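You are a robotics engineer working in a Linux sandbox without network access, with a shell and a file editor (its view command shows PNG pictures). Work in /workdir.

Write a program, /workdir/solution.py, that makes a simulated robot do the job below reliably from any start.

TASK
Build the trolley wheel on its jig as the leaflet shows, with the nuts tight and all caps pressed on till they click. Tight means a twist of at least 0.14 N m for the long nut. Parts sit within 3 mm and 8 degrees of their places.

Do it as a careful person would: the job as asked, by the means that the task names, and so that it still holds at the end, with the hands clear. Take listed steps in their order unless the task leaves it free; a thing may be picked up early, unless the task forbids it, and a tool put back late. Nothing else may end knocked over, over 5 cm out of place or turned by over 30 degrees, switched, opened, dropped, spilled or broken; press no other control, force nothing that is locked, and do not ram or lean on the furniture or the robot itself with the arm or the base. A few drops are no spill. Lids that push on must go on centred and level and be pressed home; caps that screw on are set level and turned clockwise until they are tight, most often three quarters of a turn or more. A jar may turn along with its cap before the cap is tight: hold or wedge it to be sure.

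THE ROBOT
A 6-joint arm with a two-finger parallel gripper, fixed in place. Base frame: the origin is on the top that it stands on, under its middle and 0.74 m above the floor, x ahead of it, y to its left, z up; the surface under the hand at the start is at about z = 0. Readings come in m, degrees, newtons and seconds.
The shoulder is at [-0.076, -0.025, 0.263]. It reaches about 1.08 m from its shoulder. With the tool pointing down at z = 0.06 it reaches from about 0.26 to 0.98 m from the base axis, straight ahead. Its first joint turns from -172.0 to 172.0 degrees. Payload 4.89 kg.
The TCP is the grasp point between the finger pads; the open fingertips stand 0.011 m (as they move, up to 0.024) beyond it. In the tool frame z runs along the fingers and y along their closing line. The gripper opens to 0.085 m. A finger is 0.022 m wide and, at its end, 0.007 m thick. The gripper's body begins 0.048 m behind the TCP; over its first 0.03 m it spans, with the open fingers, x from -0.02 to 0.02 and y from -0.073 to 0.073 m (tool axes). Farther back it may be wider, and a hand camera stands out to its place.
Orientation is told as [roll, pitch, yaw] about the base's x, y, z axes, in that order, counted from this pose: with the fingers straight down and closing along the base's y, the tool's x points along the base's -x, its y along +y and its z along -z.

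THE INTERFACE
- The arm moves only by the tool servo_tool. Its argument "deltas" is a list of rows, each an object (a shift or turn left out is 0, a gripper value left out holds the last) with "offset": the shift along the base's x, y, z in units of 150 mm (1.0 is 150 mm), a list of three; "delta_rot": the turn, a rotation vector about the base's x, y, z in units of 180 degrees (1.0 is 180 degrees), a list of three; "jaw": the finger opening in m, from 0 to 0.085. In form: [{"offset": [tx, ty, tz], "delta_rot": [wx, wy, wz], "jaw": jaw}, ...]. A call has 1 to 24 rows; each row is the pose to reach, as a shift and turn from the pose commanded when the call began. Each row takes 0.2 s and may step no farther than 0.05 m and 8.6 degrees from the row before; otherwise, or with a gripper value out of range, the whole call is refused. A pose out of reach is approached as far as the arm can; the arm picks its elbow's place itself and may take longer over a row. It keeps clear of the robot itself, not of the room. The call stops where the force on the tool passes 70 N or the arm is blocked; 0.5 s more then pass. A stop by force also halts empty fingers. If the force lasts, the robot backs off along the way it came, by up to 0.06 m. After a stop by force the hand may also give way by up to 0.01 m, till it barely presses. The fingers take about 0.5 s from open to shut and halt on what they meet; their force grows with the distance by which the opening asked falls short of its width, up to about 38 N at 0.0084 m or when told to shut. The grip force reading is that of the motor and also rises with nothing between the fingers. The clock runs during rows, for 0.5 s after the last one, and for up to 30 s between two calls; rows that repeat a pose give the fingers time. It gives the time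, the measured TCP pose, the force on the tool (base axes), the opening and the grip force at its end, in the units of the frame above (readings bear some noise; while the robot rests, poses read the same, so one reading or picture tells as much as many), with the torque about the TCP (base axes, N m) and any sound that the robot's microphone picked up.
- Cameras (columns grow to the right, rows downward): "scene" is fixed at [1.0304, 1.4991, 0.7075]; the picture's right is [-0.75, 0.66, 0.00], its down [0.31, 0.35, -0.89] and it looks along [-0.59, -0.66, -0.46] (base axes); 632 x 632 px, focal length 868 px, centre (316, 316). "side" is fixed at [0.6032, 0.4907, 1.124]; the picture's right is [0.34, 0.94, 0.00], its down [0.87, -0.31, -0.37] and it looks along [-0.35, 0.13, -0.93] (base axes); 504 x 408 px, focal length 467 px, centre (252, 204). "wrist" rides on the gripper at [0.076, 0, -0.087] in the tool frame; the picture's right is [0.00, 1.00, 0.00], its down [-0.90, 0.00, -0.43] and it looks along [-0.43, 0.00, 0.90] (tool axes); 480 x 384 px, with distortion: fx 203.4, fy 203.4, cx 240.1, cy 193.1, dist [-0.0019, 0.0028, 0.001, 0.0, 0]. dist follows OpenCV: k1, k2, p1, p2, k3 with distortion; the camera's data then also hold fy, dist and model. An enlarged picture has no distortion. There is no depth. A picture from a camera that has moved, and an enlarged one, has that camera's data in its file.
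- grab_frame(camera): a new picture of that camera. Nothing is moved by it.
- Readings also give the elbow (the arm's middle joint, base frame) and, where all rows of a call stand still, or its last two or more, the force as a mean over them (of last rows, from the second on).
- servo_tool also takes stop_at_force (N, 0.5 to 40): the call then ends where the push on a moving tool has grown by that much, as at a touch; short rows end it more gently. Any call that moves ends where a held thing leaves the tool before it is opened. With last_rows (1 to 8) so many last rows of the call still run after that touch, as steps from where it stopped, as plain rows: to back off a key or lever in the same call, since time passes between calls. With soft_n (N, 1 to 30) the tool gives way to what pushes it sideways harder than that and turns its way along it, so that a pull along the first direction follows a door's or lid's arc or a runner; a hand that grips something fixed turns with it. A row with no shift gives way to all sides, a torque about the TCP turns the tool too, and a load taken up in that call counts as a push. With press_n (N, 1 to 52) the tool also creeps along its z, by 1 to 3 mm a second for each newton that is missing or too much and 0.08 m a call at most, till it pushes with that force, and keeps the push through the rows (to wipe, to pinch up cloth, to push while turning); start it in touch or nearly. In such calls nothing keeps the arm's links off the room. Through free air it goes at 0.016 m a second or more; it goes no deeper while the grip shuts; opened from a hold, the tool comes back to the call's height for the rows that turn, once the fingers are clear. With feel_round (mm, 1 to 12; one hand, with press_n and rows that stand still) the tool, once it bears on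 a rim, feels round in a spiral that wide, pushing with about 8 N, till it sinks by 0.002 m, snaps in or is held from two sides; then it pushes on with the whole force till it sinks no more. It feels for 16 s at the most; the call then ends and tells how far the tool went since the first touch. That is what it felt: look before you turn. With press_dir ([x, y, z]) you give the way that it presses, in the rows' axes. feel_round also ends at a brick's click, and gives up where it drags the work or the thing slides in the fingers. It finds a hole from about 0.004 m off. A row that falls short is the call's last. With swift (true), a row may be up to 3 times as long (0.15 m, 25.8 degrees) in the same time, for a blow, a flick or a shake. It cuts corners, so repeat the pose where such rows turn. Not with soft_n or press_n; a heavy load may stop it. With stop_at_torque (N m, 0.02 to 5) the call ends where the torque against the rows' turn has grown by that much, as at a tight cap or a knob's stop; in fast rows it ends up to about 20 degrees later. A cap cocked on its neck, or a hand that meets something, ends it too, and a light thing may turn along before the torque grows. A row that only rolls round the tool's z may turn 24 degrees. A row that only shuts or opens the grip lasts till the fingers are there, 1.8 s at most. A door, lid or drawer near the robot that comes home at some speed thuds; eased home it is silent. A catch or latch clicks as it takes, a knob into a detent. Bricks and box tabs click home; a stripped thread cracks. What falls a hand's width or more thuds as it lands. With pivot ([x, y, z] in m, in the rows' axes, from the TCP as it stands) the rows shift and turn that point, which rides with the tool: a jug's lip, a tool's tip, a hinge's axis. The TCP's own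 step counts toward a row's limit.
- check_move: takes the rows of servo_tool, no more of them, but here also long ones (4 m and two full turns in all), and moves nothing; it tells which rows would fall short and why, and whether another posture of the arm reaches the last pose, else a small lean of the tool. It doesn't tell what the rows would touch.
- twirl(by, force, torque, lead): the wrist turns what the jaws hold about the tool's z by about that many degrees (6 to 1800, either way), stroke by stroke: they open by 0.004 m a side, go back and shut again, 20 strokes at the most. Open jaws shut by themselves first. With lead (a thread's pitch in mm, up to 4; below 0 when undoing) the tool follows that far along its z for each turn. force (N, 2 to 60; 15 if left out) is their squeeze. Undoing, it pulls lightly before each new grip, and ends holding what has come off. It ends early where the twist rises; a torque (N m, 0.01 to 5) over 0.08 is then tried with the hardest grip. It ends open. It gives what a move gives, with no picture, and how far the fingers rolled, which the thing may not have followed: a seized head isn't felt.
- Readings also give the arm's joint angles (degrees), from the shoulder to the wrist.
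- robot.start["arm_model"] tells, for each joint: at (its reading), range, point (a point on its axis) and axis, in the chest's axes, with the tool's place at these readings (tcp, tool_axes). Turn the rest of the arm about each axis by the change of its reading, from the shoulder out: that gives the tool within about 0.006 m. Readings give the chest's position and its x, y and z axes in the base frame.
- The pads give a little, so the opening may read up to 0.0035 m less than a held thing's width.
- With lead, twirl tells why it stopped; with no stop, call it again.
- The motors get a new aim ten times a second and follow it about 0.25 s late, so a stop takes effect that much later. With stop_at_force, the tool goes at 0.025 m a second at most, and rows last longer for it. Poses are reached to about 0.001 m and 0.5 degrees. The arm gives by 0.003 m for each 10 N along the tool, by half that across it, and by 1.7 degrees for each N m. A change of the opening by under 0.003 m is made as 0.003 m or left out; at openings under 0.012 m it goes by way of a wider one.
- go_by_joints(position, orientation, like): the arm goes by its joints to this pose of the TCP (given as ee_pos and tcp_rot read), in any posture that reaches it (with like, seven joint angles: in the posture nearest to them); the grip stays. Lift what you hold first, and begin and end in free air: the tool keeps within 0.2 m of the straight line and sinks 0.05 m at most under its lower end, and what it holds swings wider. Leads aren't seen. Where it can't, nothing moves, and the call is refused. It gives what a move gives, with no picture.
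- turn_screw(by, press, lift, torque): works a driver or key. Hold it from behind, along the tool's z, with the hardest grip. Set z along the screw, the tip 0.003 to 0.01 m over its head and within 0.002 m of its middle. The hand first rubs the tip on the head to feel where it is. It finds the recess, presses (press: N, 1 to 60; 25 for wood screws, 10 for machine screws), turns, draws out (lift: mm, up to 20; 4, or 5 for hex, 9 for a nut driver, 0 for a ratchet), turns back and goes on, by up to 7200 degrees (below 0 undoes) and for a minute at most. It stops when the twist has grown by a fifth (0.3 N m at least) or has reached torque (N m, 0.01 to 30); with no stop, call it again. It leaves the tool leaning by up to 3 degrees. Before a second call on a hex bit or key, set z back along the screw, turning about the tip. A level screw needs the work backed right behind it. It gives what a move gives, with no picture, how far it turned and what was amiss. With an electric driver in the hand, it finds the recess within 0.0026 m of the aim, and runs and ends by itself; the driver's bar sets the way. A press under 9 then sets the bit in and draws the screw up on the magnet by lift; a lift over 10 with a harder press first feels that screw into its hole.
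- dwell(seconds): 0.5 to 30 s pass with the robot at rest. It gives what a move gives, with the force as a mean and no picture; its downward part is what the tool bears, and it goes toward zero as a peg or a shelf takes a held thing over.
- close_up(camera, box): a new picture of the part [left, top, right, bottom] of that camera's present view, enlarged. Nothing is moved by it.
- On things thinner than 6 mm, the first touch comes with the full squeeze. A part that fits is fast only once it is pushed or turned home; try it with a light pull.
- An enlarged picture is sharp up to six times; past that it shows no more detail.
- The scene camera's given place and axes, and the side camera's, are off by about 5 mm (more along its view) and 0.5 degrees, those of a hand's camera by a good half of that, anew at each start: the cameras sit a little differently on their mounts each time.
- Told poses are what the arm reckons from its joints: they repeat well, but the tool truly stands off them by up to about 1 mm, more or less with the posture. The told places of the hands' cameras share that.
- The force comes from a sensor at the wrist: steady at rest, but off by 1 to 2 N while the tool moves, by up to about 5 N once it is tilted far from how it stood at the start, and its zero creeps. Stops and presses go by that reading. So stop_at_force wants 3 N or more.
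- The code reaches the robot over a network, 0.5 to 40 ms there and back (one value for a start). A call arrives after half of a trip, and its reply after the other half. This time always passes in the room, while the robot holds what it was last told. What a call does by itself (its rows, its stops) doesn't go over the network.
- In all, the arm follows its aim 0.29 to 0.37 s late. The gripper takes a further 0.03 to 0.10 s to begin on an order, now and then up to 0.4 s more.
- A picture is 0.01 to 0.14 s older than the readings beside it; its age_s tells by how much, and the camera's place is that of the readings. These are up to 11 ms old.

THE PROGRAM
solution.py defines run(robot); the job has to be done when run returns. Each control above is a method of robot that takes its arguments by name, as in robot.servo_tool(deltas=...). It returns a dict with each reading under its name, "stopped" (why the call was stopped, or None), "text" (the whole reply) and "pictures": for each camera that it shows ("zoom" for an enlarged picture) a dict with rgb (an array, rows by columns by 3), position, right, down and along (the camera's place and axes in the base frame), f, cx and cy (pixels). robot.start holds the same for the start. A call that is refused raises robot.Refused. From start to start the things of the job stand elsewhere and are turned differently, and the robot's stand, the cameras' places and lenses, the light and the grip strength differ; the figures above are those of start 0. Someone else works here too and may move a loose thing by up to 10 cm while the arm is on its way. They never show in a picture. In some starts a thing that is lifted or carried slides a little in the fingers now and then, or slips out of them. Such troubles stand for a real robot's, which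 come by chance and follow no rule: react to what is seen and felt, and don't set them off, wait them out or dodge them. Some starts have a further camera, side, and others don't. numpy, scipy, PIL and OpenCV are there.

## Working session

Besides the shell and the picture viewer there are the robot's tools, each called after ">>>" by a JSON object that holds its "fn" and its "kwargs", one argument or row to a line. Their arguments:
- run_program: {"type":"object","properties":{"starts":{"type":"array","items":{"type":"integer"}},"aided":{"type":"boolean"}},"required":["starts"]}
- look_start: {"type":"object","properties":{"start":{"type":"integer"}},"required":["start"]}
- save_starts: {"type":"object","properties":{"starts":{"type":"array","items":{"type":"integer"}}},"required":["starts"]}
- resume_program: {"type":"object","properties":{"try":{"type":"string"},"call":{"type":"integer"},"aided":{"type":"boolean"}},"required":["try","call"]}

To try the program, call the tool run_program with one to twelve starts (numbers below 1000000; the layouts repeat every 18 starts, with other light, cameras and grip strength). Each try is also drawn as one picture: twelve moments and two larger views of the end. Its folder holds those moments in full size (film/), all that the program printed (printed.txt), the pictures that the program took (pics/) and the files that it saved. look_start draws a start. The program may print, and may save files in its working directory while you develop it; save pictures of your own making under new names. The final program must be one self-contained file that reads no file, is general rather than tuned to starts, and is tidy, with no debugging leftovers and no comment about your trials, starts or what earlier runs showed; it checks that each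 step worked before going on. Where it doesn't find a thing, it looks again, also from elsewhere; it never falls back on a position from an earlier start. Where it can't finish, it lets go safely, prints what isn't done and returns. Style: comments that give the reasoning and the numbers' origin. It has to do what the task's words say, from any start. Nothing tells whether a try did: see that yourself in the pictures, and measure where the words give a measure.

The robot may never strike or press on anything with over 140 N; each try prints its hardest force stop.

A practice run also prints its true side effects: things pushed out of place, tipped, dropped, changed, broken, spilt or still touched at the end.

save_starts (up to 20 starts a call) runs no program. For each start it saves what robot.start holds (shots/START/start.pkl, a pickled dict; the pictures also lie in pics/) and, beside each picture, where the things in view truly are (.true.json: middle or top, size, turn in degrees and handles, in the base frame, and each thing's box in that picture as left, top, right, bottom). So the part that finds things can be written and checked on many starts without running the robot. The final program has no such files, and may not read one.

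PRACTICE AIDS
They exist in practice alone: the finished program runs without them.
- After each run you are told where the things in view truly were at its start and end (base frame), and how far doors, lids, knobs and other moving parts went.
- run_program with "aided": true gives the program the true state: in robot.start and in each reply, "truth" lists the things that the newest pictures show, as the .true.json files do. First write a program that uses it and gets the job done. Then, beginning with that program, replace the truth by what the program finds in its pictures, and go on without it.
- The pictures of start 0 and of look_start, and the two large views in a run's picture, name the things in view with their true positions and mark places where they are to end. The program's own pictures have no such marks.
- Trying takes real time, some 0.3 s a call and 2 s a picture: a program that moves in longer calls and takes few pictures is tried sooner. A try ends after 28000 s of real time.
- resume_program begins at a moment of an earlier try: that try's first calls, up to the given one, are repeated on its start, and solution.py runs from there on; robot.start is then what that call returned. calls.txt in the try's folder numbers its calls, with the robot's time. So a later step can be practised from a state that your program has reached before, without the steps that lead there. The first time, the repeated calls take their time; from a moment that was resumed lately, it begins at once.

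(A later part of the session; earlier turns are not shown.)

```bash
cd /workdir && ls && wc -l src/*.py && cat dev/hooks.py dev/full.py dev/mk.sh
```

```text
__pycache__
dev
old
pics
runs
shots
solution.py
src
start0
tmp
   90 src/10_head.py
  191 src/20_shapes.py
  179 src/30_view.py
  164 src/40_arm.py
  110 src/45_jig.py
  354 src/50_bench.py
  284 src/60_hands.py
  242 src/70_job.py
 1614 total


# ================= DEV HOOKS (not in the final file)
import pickle, os, time
_LOG=[]; _N=[0]; _CAM={}
def _pack(v): return dict(rgb=v.rgb,f=v.f,cx=v.centre[0]+.5,cy=v.centre[1]+.5,position=v.told[:3,3],right=v.told[:3,0],down=v.told[:3,1],along=v.told[:3,2])
def _save(im,tag):
    cv2.putText(im,f'{_N[0]} {tag}',(4,14),0,0.5,(0,0,0),3); cv2.putText(im,f'{_N[0]} {tag}',(4,14),0,0.5,(255,255,255),1)
    cv2.imwrite(f'v{_N[0]:03d}.jpg',im[...,::-1]); _N[0]+=1
def show(view,shape=None,pose=None,tag='',others=()):
    im=view.rgb.copy()
    if pose is not None:
        _,px,_=view.visible_edges(shape,pose,others)
        for u,v in px: cv2.circle(im,(int(round(u*16)),int(round(v*16))),8,(0,255,0),-1,cv2.LINE_AA,4)
    _save(im,tag)
def fmt(p): return 'None' if p is None else f'{np.round(p[:3,3]*1e3,1).tolist()} yaw {yaw_of(p):.1f} tilt {tilt_of(p):.1f}'
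def keep(v,tag,**k): _LOG.append(dict(tag=tag,pic=_pack(v),tool=v.tool,w=v.opening,**k)); return v
def side(robot,P,half,cam='scene',tag=''):
    p=robot.grab_frame(camera=cam)['pictures'][cam] if cam not in _CAM else _CAM[cam]
    _CAM[cam]=p
    c=np.array([p['right'],p['down'],p['along']])@(np.array(P)-p['position']); u,v=p['cx']+p['f']*c[0]/c[2],p['cy']+p['f']*c[1]/c[2]; h=max(p['f']*half/c[2],20)
    H,W=p['rgb'].shape[:2]; u=np.clip(u,h,W-h); v=np.clip(v,h,H-h)
    im=robot.close_up(camera=cam,box=[float(u-h),float(v-h),float(u+h),float(v+h)])['pictures']['zoom']['rgb']
    _save(cv2.resize(im,(int(384*im.shape[1]/im.shape[0]),384),interpolation=cv2.INTER_AREA),tag)
TRACE=[1]
_LAST={}
def note(*a):
    with open('trace.txt','a') as f: print(*a,file=f)
def trace(tag,views,shape,pose,match,others=(),fits=None):
    extra=''; _LAST.update(match=match,n=_N[0])
    if fits:
        best={}
        for p,m,s in fits:
            if p is not None:
                k=s.name[:6]+('-L' if tilt_of(p)>45 else ''); best[k]=max(best.get(k,0),m)
        extra=' '.join(f'{k}:{m:.2f}' for k,m in best.items())
    note(f'  [{_N[0]}] {tag} {shape.name} {fmt(pose)} m={match:.2f} {extra} t={time.process_time():.0f}')
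    if TRACE[0]:
        for v in views: show(v,shape,pose,f'{tag} {shape.name} {match:.2f}',others)
_run=run; _mount=Job.mount; _call=Arm.call; _CALLS=[0]; _T=[0]
def _c(self,control,**k):
    r=_call(self,control,**k); _T[0]=r['clock']
    if r.get('stopped') and 'stop_at_force' not in k: note('   !!',control,r['stopped'][:150])
    if r.get('heard'): note('   heard',r['heard'])
    return r
Arm.call=_c
def _m(self,i):
    note(f'=== step {i} {STEPS[i][0].name} clock {_T[0]:.0f}'); _mount(self,i)
Job.mount=_m
_print=print
def print(*a): note('####',*a); _print(f'[{_N[0]} t{_T[0]:.0f}]',*a)
def run(robot):
    import traceback
    try: _run(robot); print('finished')
    except Exception: print(traceback.format_exc()[-700:])
#!/bin/bash
cd /workdir; cat src/*.py dev/hooks.py dev/$1.py > solution.py; python3 -m py_compile solution.py
```

```bash
cd /workdir && cat src/10_head.py src/20_shapes.py
```

```text
"""Build the trolley wheel on its jig."""
import heapq
from collections import namedtuple
from functools import cached_property
from itertools import product

import cv2
import numpy as np
from scipy.ndimage import binary_erosion
from scipy.optimize import least_squares
from scipy.spatial import cKDTree
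from scipy.spatial.transform import Rotation

MM = 1e-3
DEG = np.pi / 180
X, Y, Z = np.eye(3)


# ---------------------------------------------------------------- poses (4 x 4 matrices)

def shift(x=0.0, y=0.0, z=0.0):
    pose = np.eye(4)
    pose[:3, 3] = x, y, z
    return pose


def turn(rotvec):
    pose = np.eye(4)
    pose[:3, :3] = Rotation.from_rotvec(rotvec).as_matrix()
    return pose


def spin(degrees):
    return turn(Z * degrees * DEG)


def apply(pose, points):
    return np.asarray(points) @ pose[:3, :3].T + pose[:3, 3]


def inverse(pose):
    return np.linalg.inv(pose)


def rotvec_of(pose):
    return Rotation.from_matrix(pose[:3, :3]).as_rotvec()


def nudged(pose, step):
    """The pose shifted by step[:3] and turned about its own origin by step[3:], in base axes."""
    return shift(*(pose[:3, 3] + step[:3])) @ turn(step[3:]) @ shift(*-pose[:3, 3]) @ pose


def step_between(start, end):
    return np.r_[end[:3, 3] - start[:3, 3], rotvec_of(end @ inverse(start))]


def wrap(angle, period=360.0):
    return (angle + period / 2) % period - period / 2


def bearing_of(vector):
    return np.arctan2(vector[1], vector[0]) / DEG


def yaw_of(pose):
    return bearing_of(pose[:3, 1]) - 90


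def tilt_of(pose):
    return np.arccos(np.clip(pose[2, 2], -1, 1)) / DEG


def apart(a, b):
    """Level distance between two poses."""
    return np.linalg.norm(a[:2, 3] - b[:2, 3])


def raised(pose, height):
    return shift(z=height) @ pose


TOOL_DOWN = np.diag([-1.0, 1.0, -1.0, 1.0])


def tool_pose(point, yaw, lean=0.0):
    """The fingers point down and, with a lean above 0, ahead: away from the camera's side."""
    return shift(*point) @ spin(yaw) @ turn(-Y * lean * DEG) @ TOOL_DOWN


# ---------------------------------------------------------------- the parts' shapes

class Shape:
    """A thing as the edges that a camera sees of it and as solids that hide edges or are in the way.

    Sizes are given in mm. The origin is the middle of the foot and z is the thing's axis.
    """
    CELL = 0.1  # mm, the grid on which a solid's section is drawn

    def __init__(self, name, radius, height, symmetry=0):
        self.name, self.radius, self.height = name, radius * MM, height * MM
        self.symmetry = symmetry  # degrees after which it looks the same; 0 if it is round
        self.middle = np.array([0, 0, self.height / 2])
        self.size = np.hypot(self.radius, self.height / 2)
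        self.points, self.tangents = np.zeros((0, 3)), np.zeros((0, 3))
        self.folds = np.zeros((0, 2, 3))  # a soft edge's two face normals; zero for a sharp one
        self.flanks, self.solids = np.zeros((0, 6)), []

    def _edge(self, points, tangents, folds=0.0):
        self.points = np.vstack([self.points, points * MM])
        self.tangents = np.vstack([self.tangents, tangents])
        self.folds = np.vstack([self.folds, np.broadcast_to(folds, (len(points), 2, 3))])

    def _section(self, polygon):
        cell = max(self.CELL, np.ptp(polygon) / 1500)
        low = polygon.min(0) - 2 * cell
        corners = np.round((polygon - low) / cell).astype(np.int32)
        grid = cv2.fillPoly(np.zeros(corners.max(0)[::-1] + 3, np.uint8), [corners], 1)
        grid = cv2.erode(grid, np.ones((3, 3), np.uint8)) > 0

        def contains(a, b):
            col = np.clip((a / MM - low[0]) / cell + 0.5, 0, grid.shape[1] - 1).astype(int)
            row = np.clip((b / MM - low[1]) / cell + 0.5, 0, grid.shape[0] - 1).astype(int)
            return grid[row, col]
        return contains

    def rings(self, circles, at=((0, 0),), faces=((0, 0), (0, 0))):
        """Circular edges, each as (radius, height)."""
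        for x, y in at:
            for radius, z in circles:
                out = np.pad(circle_of(1, int(np.clip(16 * radius ** 0.5, 24, 96))), ((0, 0), (0, 1)))
                folds = np.stack([outward * out + up * Z for outward, up in faces], 1)
                self._edge([x, y, z] + radius * out, np.cross(Z, out), folds)
        return self

    def lathe(self, profile, at=((0, 0),)):
        """A turned solid from its (radius, height) profile."""
        contains = self._section(np.array(profile, float))
        for x, y in at:
            self.solids.append(lambda p, x=x * MM, y=y * MM:
                               contains(np.hypot(p[..., 0] - x, p[..., 1] - y), p[..., 2]))
        return self

    def outline(self, profile, at=((0, 0),)):
        """A smooth stretch of a profile, which shows as an edge only where it turns out of sight."""
        profile = np.array(profile, float)
        runs = np.diff(profile, axis=0)
        lengths = np.linalg.norm(runs, axis=1)
        normals = runs[:, ::-1] * [1, -1] / lengths[:, None]
        for start, run, length, normal in zip(profile, runs, lengths, normals):
            count = int(np.clip(length, 1, 10))
            for radius, z in start + run * (np.arange(count)[:, None] + 0.5) / count:
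                self.flanks = np.vstack([self.flanks, *([*np.array([x, y, radius, z]) * MM, *normal] for x, y in at)])
        for corner, before, after in zip(profile[1:], normals, normals[1:]):
            self.rings([corner], at, (before, after))
        return self

    def line(self, a, b, count):
        a, b = np.array(a, float), np.array(b, float)
        along = np.linspace(0.12, 0.88, count)[:, None]
        self._edge(a + along * (b - a), np.tile((b - a) / np.linalg.norm(b - a), (count, 1)))

    def prism(self, polygon, bottom, top, levels=(), uprights=0, count=8):
        """An extruded solid, with edges round it at these levels."""
        polygon = np.array(polygon, float)
        contains = self._section(polygon)
        self.solids.append(lambda p: contains(p[..., 0], p[..., 1])
                           & (p[..., 2] > (bottom + 0.1) * MM) & (p[..., 2] < (top - 0.1) * MM))
        for a, b in zip(polygon, np.roll(polygon, 1, 0)):
            for z in levels:
                self.line([*a, z], [*b, z], count)
            if uprights:
                self.line([*a, bottom], [*a, top], uprights)
        return self

    def contains(self, points):
        inside = np.linalg.norm(points - self.middle, axis=-1) < self.size
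        near = points[inside]
        inside[inside] = np.any([solid(near) for solid in self.solids], axis=0)
        return inside

    @cached_property
    def skin(self):
        """Points all over the surface, at least 1 mm apart."""
        step = max(MM, self.size / 45)
        across = np.arange(-self.radius, self.radius + step, step)
        up = np.arange(self.height - 0.3 * MM, 0, -step)
        grid = np.stack(np.meshgrid(across, across, up), -1)
        solid = self.contains(grid)
        return grid[solid & ~binary_erosion(solid)]

    def edges(self, eye):
        """Edge points and their directions for an eye at this place in the thing's own frame."""
        facing = np.einsum("pfk,pk->pf", self.folds, eye - self.points)
        seen = facing.prod(1) <= 0
        points, tangents = [self.points[seen]], [self.tangents[seen]]
        # A flank's silhouette is where its normal is square to the line of sight.
        x, y, radius, z, out, up = self.flanks.T
        with np.errstate(divide="ignore", invalid="ignore"):
            cosine = (out * radius - up * (eye[2] - z)) / (out * np.hypot(eye[0] - x, eye[1] - y))
        seen = np.abs(cosine) < 1
        for side in (1, -1):
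            angle = np.arctan2(eye[1] - y, eye[0] - x) + side * np.arccos(np.clip(cosine, -1, 1))
            point = np.c_[x + radius * np.cos(angle), y + radius * np.sin(angle), z][seen]
            tangent = np.cross(np.c_[out * np.cos(angle), out * np.sin(angle), up][seen], point - eye)
            points.append(point)
            tangents.append(tangent / np.linalg.norm(tangent, axis=1, keepdims=True))
        return np.vstack(points), np.vstack(tangents)


def circle_of(radius, count):
    angles = np.linspace(0, 2 * np.pi, count, endpoint=False)
    return radius * np.c_[np.cos(angles), np.sin(angles)]


def rectangle(x, y):
    return [(-x, -y), (x, -y), (x, y), (-x, y)]


def tube(inner, outer, height, chamfer):
    return [(inner + chamfer, 0), (outer - chamfer, 0), (outer, chamfer), (outer, height - chamfer),
            (outer - chamfer, height), (inner + chamfer, height), (inner, height - chamfer), (inner, chamfer)]


# All sizes come from circles and lines fitted to calibrated close-ups of the things.
STUDS = circle_of(44, 4)

JIG = Shape("jig", 85, 93, 90)
for _quarter in range(4):  # the yellow blocks; the slots between them lie along x and y
    _block = [(30, -16.3, 0), (45.7, -30.2, 0), (55, 0, 0), (45.7, 30.2, 0), (30, 16.3, 0)]
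    JIG.prism(apply(spin(45 + 90 * _quarter), _block)[:, :2], 44, 54.5, [54.5])
JIG.prism(circle_of(83.5, 4), 0, 13).lathe([(0, 0), (30, 0), (30, 36), (56, 36), (56, 44), (0, 44)])
JIG.lathe([(0, 44), (6, 44), (6, 90.5), (4.4, 93), (0, 93)]).rings([(4.4, 93)])

RACK = Shape("washer rack", 115, 24, 180).prism(rectangle(67.5, 93), 0, 8, [8], count=20)
RACK.lathe([(0, 8), (7, 8), (7, 17), (4, 17), (4, 24), (0, 24)], [(-45.5, y) for y in (-73, -25, 23, 71)])

STAND = Shape("robot's plate", 280, 125).prism([(-120, -220), (160, -220), (160, 140), (-120, 140)], 80, 125)

# The room that the leaflet may take up: its foot is along x and it leans back by 31 degrees.
LEAFLET = Shape("leaflet", 500, 300)
LEAFLET.solids.append(lambda p: (np.abs(p[..., 0]) < 0.36) & (p[..., 1] > 0.6 * p[..., 2]) & (p[..., 1] < 0.25))

HUB = Shape("hub", 56, 61, 90)
HUB.lathe([(6.2, 6), (20, 6), (20, 11), (56, 11), (56, 17), (55.4, 17.6), (20, 17.6), (20, 38.8), (18.8, 40),
           (15.4, 40), (14.2, 38.8), (14.2, 6.5), (6.2, 6.5)]).rings([(55.4, 17.6), (18.8, 40), (15.4, 40)])
HUB.lathe([(0, 17), (4, 17), (4, 59.5), (3, 61), (0, 61)], STUDS).outline([(4, 30), (4, 59)], STUDS)
HUB.rings([(3, 61)], STUDS)

BEARING = Shape("bearing", 14, 8).lathe(tube(6.1, 14, 8, 0.6))
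BEARING.rings([(radius, z) for face in (0, 8) for radius, z in
               ((13.4, face), (12.3, face), (11.6, abs(face - 0.9)), (8.4, abs(face - 0.9)), (7.7, face), (6.8, face))])

SPACER = Shape("spacer", 9.5, 18).lathe(tube(6.3, 9.5, 18, 0.7)).outline([(9.5, 1), (9.5, 17)])
SPACER.rings([(8.8, 18), (7, 18), (9.5, 17.3), (9.5, 0.7), (8.8, 0), (7, 0)])

WASHER = Shape("washer", 11, 3).lathe(tube(4.5, 11, 3, 0.7)).rings([(10.3, 3), (5.2, 3), (10.3, 0), (5.2, 0)])

DISH = Shape("upper rim half", 75, 18, 90)
DISH.lathe([(20.4, 0), (64.4, 0), (67, 2.8), (67, 15), (75, 15), (75, 18), (62.5, 18), (62.5, 3), (20.4, 3)])
DISH.rings([(20.4, 3), (62.5, 18), (74.7, 18)]).rings([(4.75, 3)], STUDS)

DOME = Shape("lower rim half", 75, 18, 90)
DOME.lathe([(20.4, 18), (64.4, 18), (67, 15.2), (67, 3), (75, 3), (75, 0), (63, 0), (63, 15), (20.4, 15)])
DOME.rings([(20.4, 18), (64.4, 18), (74.7, 3)]).rings([(4.75, 18)], STUDS)

_TYRE = [(78.9, 44), (76.3, 40), (69.5, 40), (67.7, 38), (67.5, 12), (69.5, 10), (76.3, 10), (78.9, 6), (88.5, 0),
         (102, 5.5), (107.2, 13.5), (110, 25), (107.2, 36.5), (102, 44.5), (88.5, 50), (78.9, 44)]
TYRE = Shape("tyre", 110, 50).lathe(_TYRE).outline(_TYRE).rings([(76.3, 40), (78.9, 44), (67.7, 38)])

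NUT = Shape("long nut", 9.8, 24, 60).prism(circle_of(17 / 3 ** 0.5, 6), 0, 24, [0, 24], 12)
NUT.rings([(4.3, 24), (4.3, 0)])

_CAP = [(8.5, 0.3)] + [(8.5 * np.cos(t), 11.7 + 5.5 * np.sin(t)) for t in np.linspace(0, np.pi / 2, 9)]
STUD_CAP = Shape("stud cap", 8.5, 17.2).lathe([(0, 0), (8.5, 0), *_CAP]).outline(_CAP).rings([(8.5, 0.3), (8.5, 8.7)])

_DOME = [(22.4 * t, 24 - 3.8 * t ** 2) for t in np.linspace(1, 0, 6)]
HUB_CAP = Shape("hub cap", 23.7, 24).lathe([(0, 0), (23.7, 0), (23.7, 17), *_DOME]).outline([(23.7, 1), (23.7, 17)])
HUB_CAP.rings([(23.7, 0.3), (23.7, 17), (22.4, 20.2)])
```

```bash
cd /workdir && cat src/30_view.py
```

```text
# ---------------------------------------------------------------- fitting shapes to pictures

def fingertip_reach(opening):
    """How far the fingertips stand beyond the TCP: they swing on 57 mm links from 11 mm when
    open to 24 mm when shut."""
    return np.sqrt(0.05715 ** 2 - (opening / 2 - 0.0057) ** 2) - 0.0328


def in_fingers(points, opening):
    """Which points (tool frame) lie in the pads, their thicker backs or the linkage behind."""
    x, out = np.abs(points[..., 0]), np.abs(points[..., 1]) - opening / 2
    back = fingertip_reach(opening) - points[..., 2]
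    finger = (x < 0.012) & (out > -0.0005) & (back > -0.001) & (out < np.where(back > 0.005, 0.016, 0.009))
    return finger | ((x < 0.02) & (back > 0.037) & (out < 0.04))


class View:
    """One picture, with the hand's state when it was taken."""

    def __init__(self, picture, tool, opening, mount):
        self.rgb, self.tool, self.opening = picture["rgb"], tool, opening
        self.f, self.centre = picture["f"], np.array([picture["cx"], picture["cy"]]) - 0.5
        axes = np.c_[picture["right"], picture["down"], picture["along"]]
        self.told = shift(*picture["position"]) @ turn(Rotation.from_matrix(axes).as_rotvec())
        self.remount(mount)
        self._slopes = {}

    def remount(self, mount):
        self.pose = self.told @ nudged(np.eye(4), mount)
        self.eye = self.pose[:3, 3]

    def project(self, points):
        local = (points - self.eye) @ self.pose[:3, :3]
        return self.centre + self.f * local[..., :2] / np.maximum(local[..., 2:], 1e-6)

    def on_level(self, pixels, z):
        pixels = np.asarray(pixels, float)
        rays = np.concatenate([(pixels - self.centre) / self.f, np.ones_like(pixels[..., :1])], -1)
        rays = rays @ self.pose[:3, :3].T
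        return self.eye + rays * (z - self.eye[2]) / rays[..., 2:]

    def pixel_size(self, point):
        return np.linalg.norm(point - self.eye) / self.f

    def shows(self, points, margin=4):
        pixels = self.project(points)
        return np.all((pixels > margin) & (pixels < np.array(self.rgb.shape[1::-1]) - margin), axis=-1)

    def sample(self, image, points):
        """An image of this picture's size, read at a grid of points; zero outside."""
        return cv2.remap(image, self.project(points).astype(np.float32), None, cv2.INTER_LINEAR)

    def slope(self, pixels, normals, blur):
        """The colour's change across an edge at these pixels, in units of the picture's grain."""
        if blur not in self._slopes:
            image = cv2.GaussianBlur(np.sqrt(self.rgb + np.float32(20)), (0, 0), blur)
            slopes = cv2.Sobel(image, -1, 1, 0), cv2.Sobel(image, -1, 0, 1)
            grain = np.median(np.linalg.norm(slopes[0][::3, ::3], axis=-1)) + 0.1 / blur
            self._slopes[blur] = [slope / grain for slope in slopes]
        dx, dy = (cv2.remap(slope, pixels.astype(np.float32), None, cv2.INTER_LINEAR) for slope in self._slopes[blur])
        normals = normals.astype(np.float32)
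        across = dx * normals[..., :1] + dy * normals[..., 1:]
        along = dx * normals[..., 1:] - dy * normals[..., :1]
        # An edge that runs another way doesn't count.
        return np.maximum(np.sqrt((across ** 2).sum(-1)) - np.sqrt((along ** 2).sum(-1)), 0)

    def visible_edges(self, shape, pose, others=()):
        """The shape's unhidden edge points (own frame), with their pixels and normals there."""
        points, tangents = shape.edges(apply(inverse(pose), self.eye))
        world = apply(pose, points)
        sight = self.eye - world
        sight /= np.linalg.norm(sight, axis=1, keepdims=True)
        rays = world[:, None] + sight[:, None] * np.geomspace(0.0006, 0.09, 36)[:, None]
        hidden = in_fingers(apply(inverse(self.tool), rays), self.opening)
        for other, place in ((shape, pose), *others):
            hidden |= other.contains(apply(inverse(place), rays))
        keep = self.shows(world) & ~hidden.any(1)
        pixels = self.project(world[keep])
        run = self.project(apply(pose, points + tangents * 1e-5)[keep]) - pixels
        run /= np.linalg.norm(run, axis=1, keepdims=True) + 1e-12
        return points[keep], pixels, run[:, ::-1] * [-1, 1]

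    def nearest_edges(self, pixels, normals, reach):
        """How far along each normal the picture's edge lies, and how sure that edge is (0 to 1)."""
        steps = np.arange(-reach - 0.5, reach + 0.6, 0.5)
        slope = self.slope(pixels[:, None] + steps[:, None] * normals[:, None], normals[:, None], 1.0)
        peak = (slope[:, 1:-1] >= slope[:, :-2]) & (slope[:, 1:-1] > slope[:, 2:])
        sure = peak * np.clip((slope[:, 1:-1] - 1.5) / (slope[:, 1:-1] + 2), 0, 1)
        best = np.argmax(sure * np.exp(-0.5 * (steps[1:-1] / reach) ** 2), axis=1)
        rows = np.arange(len(best))
        before, at, after = (slope[rows, best + k] for k in range(3))
        vertex = np.clip(0.5 * (before - after) / np.minimum(before - 2 * at + after, -1e-6), -0.5, 0.5)
        return steps[best + 1] + 0.5 * vertex, sure[rows, best]


def search(view, shape, guesses, span, ways=(X, Y), others=(), count=3):
    """The poses whose edges lie best on the picture's, each guess being slid along two ways."""
    pixel = view.pixel_size(guesses[0][:3, 3])
    stride = max(1.5 * pixel, span / 14)
    blur = float(np.clip(np.round(stride / pixel) / 2 + 0.5, 1, 4))
    line = np.arange(-np.ceil(span / stride), np.ceil(span / stride) + 1) * stride
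    slides = np.stack(np.meshgrid(line, line), -1).reshape(-1, 2) @ np.array(ways)
    found = []
    for guess in guesses:
        points, _, normals = view.visible_edges(shape, guess, others)
        if len(points) < 20:
            continue
        every = len(points) // 200 + 1
        slope = view.slope(view.project(apply(guess, points[::every]) + slides[:, None]), normals[::every], blur)
        score = (slope / (slope + 4)).mean(1).reshape(len(line), -1)
        tops = np.flatnonzero(score >= cv2.dilate(score, np.ones((3, 3), np.uint8)))
        found += [(score.flat[k], shift(*slides[k]) @ guess) for k in tops]
    best = [pose for _, pose in sorted(found, key=lambda item: -item[0])[:count]]
    if stride > 2 * pixel:  # edges that run close together are easily taken for each other
        best = [fine for pose in best for fine in search(view, shape, [pose], 2.5 * stride, ways, others, 1)]
    return best


def refine(view, shape, pose, freedom, others=(), reaches=(5, 4, 3, 2, 2, 1.5)):
    """Pull the shape's edges onto the picture's edges, from so many pixels away.

    Each row of freedom is a way that the pose may change (shift, turn; base axes), as long as
    it plausibly does. Gives the pose and the share of edges that match.
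    """
    freedom, strayed = np.array(freedom, float), np.zeros(len(freedom))
    for reach in reaches:
        points, pixels, normals = view.visible_edges(shape, pose, others)
        if len(points) < 20:
            return pose, 0.0
        gap, sure = view.nearest_edges(pixels, normals, reach)
        moves = [view.project(apply(nudged(pose, way * 1e-3), points)) - pixels for way in freedom]
        slope = np.stack([(move * normals).sum(1) * 1e3 for move in moves], 1)
        # An edge is good to half a pixel; neighbours share their errors, so ten count as one.
        weight = 0.1 * sure / (1 + (gap / (0.35 * reach)) ** 2) / 0.5 ** 2
        step = np.linalg.solve(slope.T @ (slope * weight[:, None]) + np.eye(len(freedom)),
                               slope.T @ (gap * weight) - strayed)
        pose, strayed = nudged(pose, step @ freedom), strayed + step
    return pose, float(np.mean(np.minimum(2 * sure, 1) * (np.abs(gap) < 1.2)))


def ways(shifts=(), turns=()):
    return [np.r_[way, 0, 0, 0] for way in shifts] + [np.r_[0, 0, 0, way] for way in turns]


LEVEL_WAYS = ways([X * 0.01, Y * 0.01], [Z * 0.2])
ALL_WAYS = ways(np.eye(3) * 0.01, np.eye(3) * 0.2)


def best_fit(view, shape, guesses, span, freedom, others=(), slides=(X, Y)):
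    fits = [refine(view, shape, start, freedom, others) for start in search(view, shape, guesses, span, slides, others)]
    return max(fits, key=lambda fit: fit[1], default=(guesses[0], 0.0))


def askew_fit(view, shape, middle, span, others, most):
    """The best fit among all attitudes that are tilted by up to so many degrees."""
    guesses = [shift(*middle) @ spin(way) @ turn(X * tilt * DEG) @ spin(roll) @ shift(*-shape.middle)
               for tilt in range(0, most + 1, 15) for roll in ((0, 30) if shape is NUT else (0,))
               for way in np.linspace(0, 360, int(24 * np.sin(tilt * DEG)) + 1, endpoint=False)]
    fits = [(guesses[0], 0.0)]
    for start in search(view, shape, guesses, span, others=others, count=8):
        rough, _ = refine(view, shape, start, ALL_WAYS, others, (14, 11, 8, 6, 4))
        rolls = [rough @ spin(roll) for roll in range(0, shape.symmetry or 1, 5)]
        fits.append(best_fit(view, shape, rolls, 0.002, ALL_WAYS, others))
    return max(fits, key=lambda fit: fit[1])


def triangulate(views, shape, pose, others=()):
    """A pose from the first view, put right in depth by the second. Gives it and its match there."""
    sight = apply(pose, shape.middle) - views[0].eye
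    sight /= np.linalg.norm(sight)
    aside = np.cross(sight, views[1].eye - views[0].eye)
    second, match = best_fit(views[1], shape, [pose], 0.01, ALL_WAYS, others, (sight, 0.25 * aside / np.linalg.norm(aside)))
    rays = [apply(fit, shape.middle) - view.eye for fit, view in zip((pose, second), views)]
    first, other = np.linalg.lstsq(np.c_[rays[0], -rays[1]], views[1].eye - views[0].eye, rcond=None)[0]
    middle = (views[0].eye + first * rays[0] + views[1].eye + other * rays[1]) / 2
    pose = nudged(pose, step_between(pose, second) / 2)
    return shift(*middle - apply(pose, shape.middle)) @ pose, match
```

```bash
cd /workdir && cat src/40_arm.py src/45_jig.py
```

```text
# ---------------------------------------------------------------- the arm

class Trouble(Exception):
    """A step didn't work."""


class Arm:
    """Straight moves, the grip and the hand camera, in terms of poses."""
    OPEN = 0.085
    STIFFNESS = 2500  # N/m along the fingers, as measured by pressing on the hub

    def __init__(self, robot):
        self.robot = robot
        self.axis = np.array(robot.start["arm_model"]["point"][0][:2]) + robot.start["chest position"][:2]
        self.mount = np.zeros(6)  # how the camera truly sits, against its told place
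        self.held = None  # the part in the fingers, with its pose in the tool frame
        self.heard = ""
        self._read(robot.start)
        self.aim = self.pose  # the pose that the robot was last told to hold
        self.lens = self.frame("wrist")
        self.camera = inverse(self.pose) @ self.lens.told

    def _read(self, reply):
        attitude = turn(Rotation.from_euler("xyz", reply["tcp_rot"], degrees=True).as_rotvec())
        self.pose = shift(*reply["ee_pos"]) @ attitude @ TOOL_DOWN
        self.opening = reply["grip_width"]
        self.force = np.array(reply.get("mean force", reply["wrist_force"]), float)
        self.twist = reply["moment"][2]
        self.heard += str(reply.get("heard", ""))
        return reply

    def call(self, control, **arguments):
        try:
            return self._read(getattr(self.robot, control)(**arguments))
        except self.robot.Refused as refusal:
            raise Trouble(f"the robot refused {control}: {refusal}") from refusal

    @property
    def tips(self):
        """The point midway between the fingertips."""
        return apply(self.pose, [0, 0, fingertip_reach(self.opening)])

    def arm_bearing(self, point):
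        """The first joint's angle with the tool upright over this point: by the arm's model the
        wrist stands 0.1335 m to the side of the arm's plane."""
        arm = point[:2] - self.axis
        return bearing_of(arm) - np.arcsin(min(1, 0.1335 / np.linalg.norm(arm))) / DEG

    def wrist_roll(self, pose):
        """The tool's yaw against the arm's plane; the last joint allows 170 degrees each way."""
        return wrap(yaw_of(pose) - self.arm_bearing(pose[:3, 3]))

    def between(self, start, end, shares):
        """Poses on the straight way from start to end, rolling the way round that the wrist can."""
        roll = self.wrist_roll(end) - self.wrist_roll(start)
        roll += wrap(self.arm_bearing(end[:3, 3]) - self.arm_bearing(start[:3, 3]))
        rest = np.r_[end[:3, 3] - start[:3, 3], rotvec_of(spin(-roll) @ end @ inverse(start))]
        return [nudged(nudged(start, rest * share), np.r_[0, 0, 0, Z * roll * DEG * share]) for share in shares]

    def path(self, corners, stride):
        """Rows from the aim through the corners; a row may step 0.05 m and 8.6 degrees at most."""
        poses = []
        for start, end in zip([self.aim, *corners], corners):
            first, second = self.between(start, end, [0, 0.01])
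            step = np.abs(step_between(first, second)) * 100
            count = int(max(np.linalg.norm(step[:3]) / stride, np.linalg.norm(step[3:]) / (7.5 * DEG))) + 1
            poses += self.between(start, end, np.arange(1, count + 1) / count)
        return poses

    def rows(self, poses, jaw=None):
        grip = {} if jaw is None else {"jaw": float(np.clip(jaw, 0, self.OPEN))}
        steps = [step_between(self.aim, pose) for pose in poses]
        return [{"offset": (step[:3] / 0.15).tolist(), "delta_rot": (step[3:] / np.pi).tolist(), **grip}
                for step in steps]

    def reaches(self, corners):
        """Whether the arm could follow the straight ways through these poses."""
        poses = [pose for start, end in zip([self.aim, *corners], corners)
                 for pose in self.between(start, end, [0.34, 0.67, 1])]
        try:
            return "would fall short" not in self.robot.check_move(deltas=self.rows(poses))
        except self.robot.Refused:
            return False

    def error(self, target):
        return np.linalg.norm(target[:3, 3] - self.pose[:3, 3])

    def move(self, corners, jaw=None, stride=0.04, **options):
        """Run through the poses. Gives why the robot stopped early, or None."""
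        poses = self.path(corners, stride)
        while poses:
            piece, poses = poses[:24], poses[24:]
            stopped = self.call("servo_tool", deltas=self.rows(piece, jaw), **options)["stopped"]
            if not stopped and self.error(piece[-1]) < 0.008:
                self.aim = piece[-1]
                continue
            self.aim = self.pose
            if "left the tool" not in (stopped or ""):
                return stopped or "out of reach"
            if self.held:
                raise Trouble(f"the {self.held.shape.name} slipped out of the fingers")
            # Empty fingers that come off something they pressed on are taken for a loss, too.
            reached = int(np.argmin([self.error(pose) for pose in piece]))
            poses = self.path(piece[reached:] + poses, stride)
        return None

    def go(self, corners, jaw=None, stride=0.04, exact=False):
        """A move through free air that has to arrive; an exact one is trimmed to 0.35 mm."""
        target = corners[-1]
        for _ in range(5):
            stopped = self.move(corners, jaw, stride)
            if stopped:
                raise Trouble(f"the arm didn't get to {np.round(target[:3, 3], 3)}: {stopped}")
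            # Part of what is left over is lasting sag, so the aim is drawn toward the reading.
            self.aim = nudged(self.aim, 0.6 * step_between(self.aim, self.pose))
            if self.error(target) < (0.00035 if exact else 0.002):
                return
            # The joints stick for steps under about 1 mm: step aside and come back instead.
            aside = shift(*apply(spin(self.arm_bearing(target[:3, 3])), [-0.002, 0.002, 0.002])) @ target
            corners = [aside, aside, target]

    def feel(self, target, stride=0.005):
        """Move until a light touch (the moving sensor is off by 2 N). Gives how far short that came."""
        self.move([target], stride=stride, stop_at_force=4)
        return self.error(target)

    def push(self, lowest, most):
        """Press straight down, 15 N more at a step, until the fingertips are down to the lowest
        level, something snaps or the force is at its most. Gives the level that they got to."""
        start, zero, self.heard = self.aim, self.force[2], ""
        for _ in range(20):
            force = self.force[2] - zero
            if self.tips[2] < lowest or force > most - 2 or "snap" in self.heard:
                break
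            deeper = shift(z=-min(15, most - force) / self.STIFFNESS) @ self.aim
            if self.call("servo_tool", deltas=self.rows([deeper] * 3))["stopped"]:
                self.aim = self.pose
                break
            self.aim = deeper
        level = self.tips[2]
        self.go([shift(z=0.005) @ start], stride=0.02)
        return level

    def grip(self, opening):
        self.call("servo_tool", deltas=self.rows([self.aim], opening))
        return self.opening

    def frame(self, camera):
        picture = self.robot.grab_frame(camera=camera)["pictures"][camera]
        return View(picture, self.pose, self.opening, self.mount * (camera == "wrist"))

    def look(self, point, radius):
        """A close-up from the hand that holds a ball of this radius about the point."""
        lens, (height, width) = self.lens, self.lens.rgb.shape[:2]
        local = apply(inverse(self.pose @ self.camera @ nudged(np.eye(4), self.mount)), point)
        depth = max(local[2], 0.01)
        # Past six times, an enlarged picture shows no more detail.
        half = np.clip(lens.f * radius * np.linalg.norm(local) / depth ** 2, height / 12, height / 2)
        half = np.array([half * width / height, half])
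        middle = np.clip(lens.centre + lens.f * local[:2] / depth, half, [width, height] - half)
        reply = self.robot.close_up(camera="wrist", box=np.r_[middle - half, middle + half].tolist())
        return View(reply["pictures"]["zoom"], self.pose, self.opening, self.mount)


# ---------------------------------------------------------------- the jig, and the camera's true seat

def tints(rgb):
    """Brightness, and green against red and blue against green, all as logarithms."""
    red, green, blue = np.moveaxis(np.log(rgb.astype(np.float32) + 12), -1, 0)
    return np.stack([(red + green + blue) / 3, green - red, blue - green], -1)


def ramp(value, zero, one):
    return np.clip((value - zero) / (one - zero), 0, 1).astype(np.float32)


def level_grid(frame, xs, ys, z):
    return apply(frame, np.stack([*np.meshgrid(xs, ys), np.full((len(ys), len(xs)), z)], -1))


def peaks(score, least, apart_by):
    """The flat indices of a map's summits, the highest first."""
    tops = np.flatnonzero((score >= cv2.dilate(score, np.ones((apart_by, apart_by), np.uint8))) & (score > least))
    return tops[np.argsort(-score.flat[tops])]


def spot_jig(view):
    """Where a picture shows the jig's ring of yellow blocks, if it does."""
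    cell = 3 * MM
    line = np.arange(-0.9, 0.9, cell)
    grid = level_grid(np.eye(4), line, line, 0.05)
    _, green, blue = np.moveaxis(tints(view.rgb), -1, 0)
    yellow = view.sample(ramp(blue, -0.55, -0.85) * (green > -0.5), grid)
    radius = np.hypot(*np.mgrid[-30:31, -30:31]) * cell / MM
    ring, rest = (radius > 32) & (radius < 54), (radius < 20) | ((radius > 70) & (radius < 90))
    score = cv2.filter2D(yellow, -1, ring / ring.sum() - rest / rest.sum())
    score[np.abs(np.hypot(grid[..., 0], grid[..., 1]) - 0.55) > 0.3] = 0  # where the arm can work
    # The blocks fill 0.6 of the ring; signs and small parts reach half of that.
    return [shift(*grid.reshape(-1, 3)[k, :2]) for k in peaks(score, 0.35, 31)[:2]]


def find_jig(arm):
    """Spot the jig from any camera, then confirm it from straight above."""
    high = 0.38  # clears the leaflet, the tallest thing on the bench

    def views():
        yield from (arm.frame(camera) for camera in ("scene", "side") if camera in arm.robot.start["pictures"])
        for roll in (0, 90, 160, -90):
            place = [*arm.aim[:2, 3], high]
            arm.go([tool_pose(place, arm.arm_bearing(np.array(place)) + roll)])
            yield arm.look(apply(arm.pose, [0, 0, high]), 1)

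    arm.go([shift(z=max(high - arm.pose[2, 3], 0)) @ arm.aim], jaw=arm.OPEN)
    for view in views():
        for rough in spot_jig(view):
            place = rough[:3, 3]
            yaw = arm.arm_bearing(place) - 45
            arm.go([tool_pose(place + Z * high, yaw)])
            for better in spot_jig(arm.look(place, 0.2))[:1]:
                arm.go([tool_pose(better[:3, 3] + Z * 0.26, yaw)])
                close = arm.look(better[:3, 3] + Z * 0.05, 0.09)
                pose, match = best_fit(close, JIG, [better @ spin(angle) for angle in range(0, 90, 5)], 0.02,
                                       ways(np.eye(3) * 0.01, [Z * 0.1]))
                if match > 0.5:
                    return shift(z=-pose[2, 3]) @ pose
                arm.go([tool_pose(better[:3, 3] + Z * high, yaw)])
    raise Trouble("the jig wasn't found")


def calibrate(arm, jig):
    """Look at the jig from eight poses and solve for the camera's seat together with the jig's place.

    The told seat is some millimetres off, and the fits leave about one. Gives the jig's pose.
    """
    views, seen, foot = [], [], jig[:3, 3]
    for roll, height, ahead in ((-45, 0.24, 0.06), (-45, 0.15, 0), (-135, 0.15, 0.05), (-135, 0.24, 0),
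                                (135, 0.24, 0), (135, 0.15, 0.05), (45, 0.15, 0), (45, 0.24, 0.06)):
        yaw = arm.arm_bearing(foot) + roll
        arm.go([tool_pose(foot + apply(spin(yaw), [ahead, 0, height]), yaw)])
        view = arm.look(foot + Z * 0.06, 0.068)
        pose, match = best_fit(view, JIG, [jig], 0.016, ways(np.eye(3) * 0.01, [Z * 0.03]))
        if match > 0.5:
            views.append(view)
            seen.append(pose)
    if len(views) < 6:
        raise Trouble("the jig didn't show well enough to calibrate the hand camera")

    def place(unknowns):
        for view in views:
            view.remount(unknowns[:6])
        return nudged(jig, np.r_[unknowns[6:8], 0, 0, 0, unknowns[8]])

    def misses(unknowns, marks):
        pose = place(unknowns)
        return np.concatenate([((view.project(apply(pose, points)) - pixels) * normals).sum(1)
                               * sure * view.pixel_size(foot) / MM
                               for view, (points, pixels, normals, sure) in zip(views, marks)])

    unknowns = np.zeros(9)
    for _ in range(3):
        marks = []
        for view, pose in zip(views, seen):
            points, pixels, normals = view.visible_edges(JIG, pose)
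            gap, sure = view.nearest_edges(pixels, normals, 2)
            marks.append((points, pixels + gap[:, None] * normals, normals, sure))
        unknowns = least_squares(misses, unknowns, args=(marks,), loss="soft_l1", f_scale=0.15, x_scale=1e-3).x
        solved = place(unknowns)
        seen = [refine(view, JIG, solved, ways([X * 0.01, Y * 0.01], [Z * 0.03]))[0] for view in views]
    if max(apart(pose, solved) for pose in seen) > 0.0015:
        raise Trouble("the views of the jig don't agree")
    arm.mount = unknowns[:6]
    return solved
```

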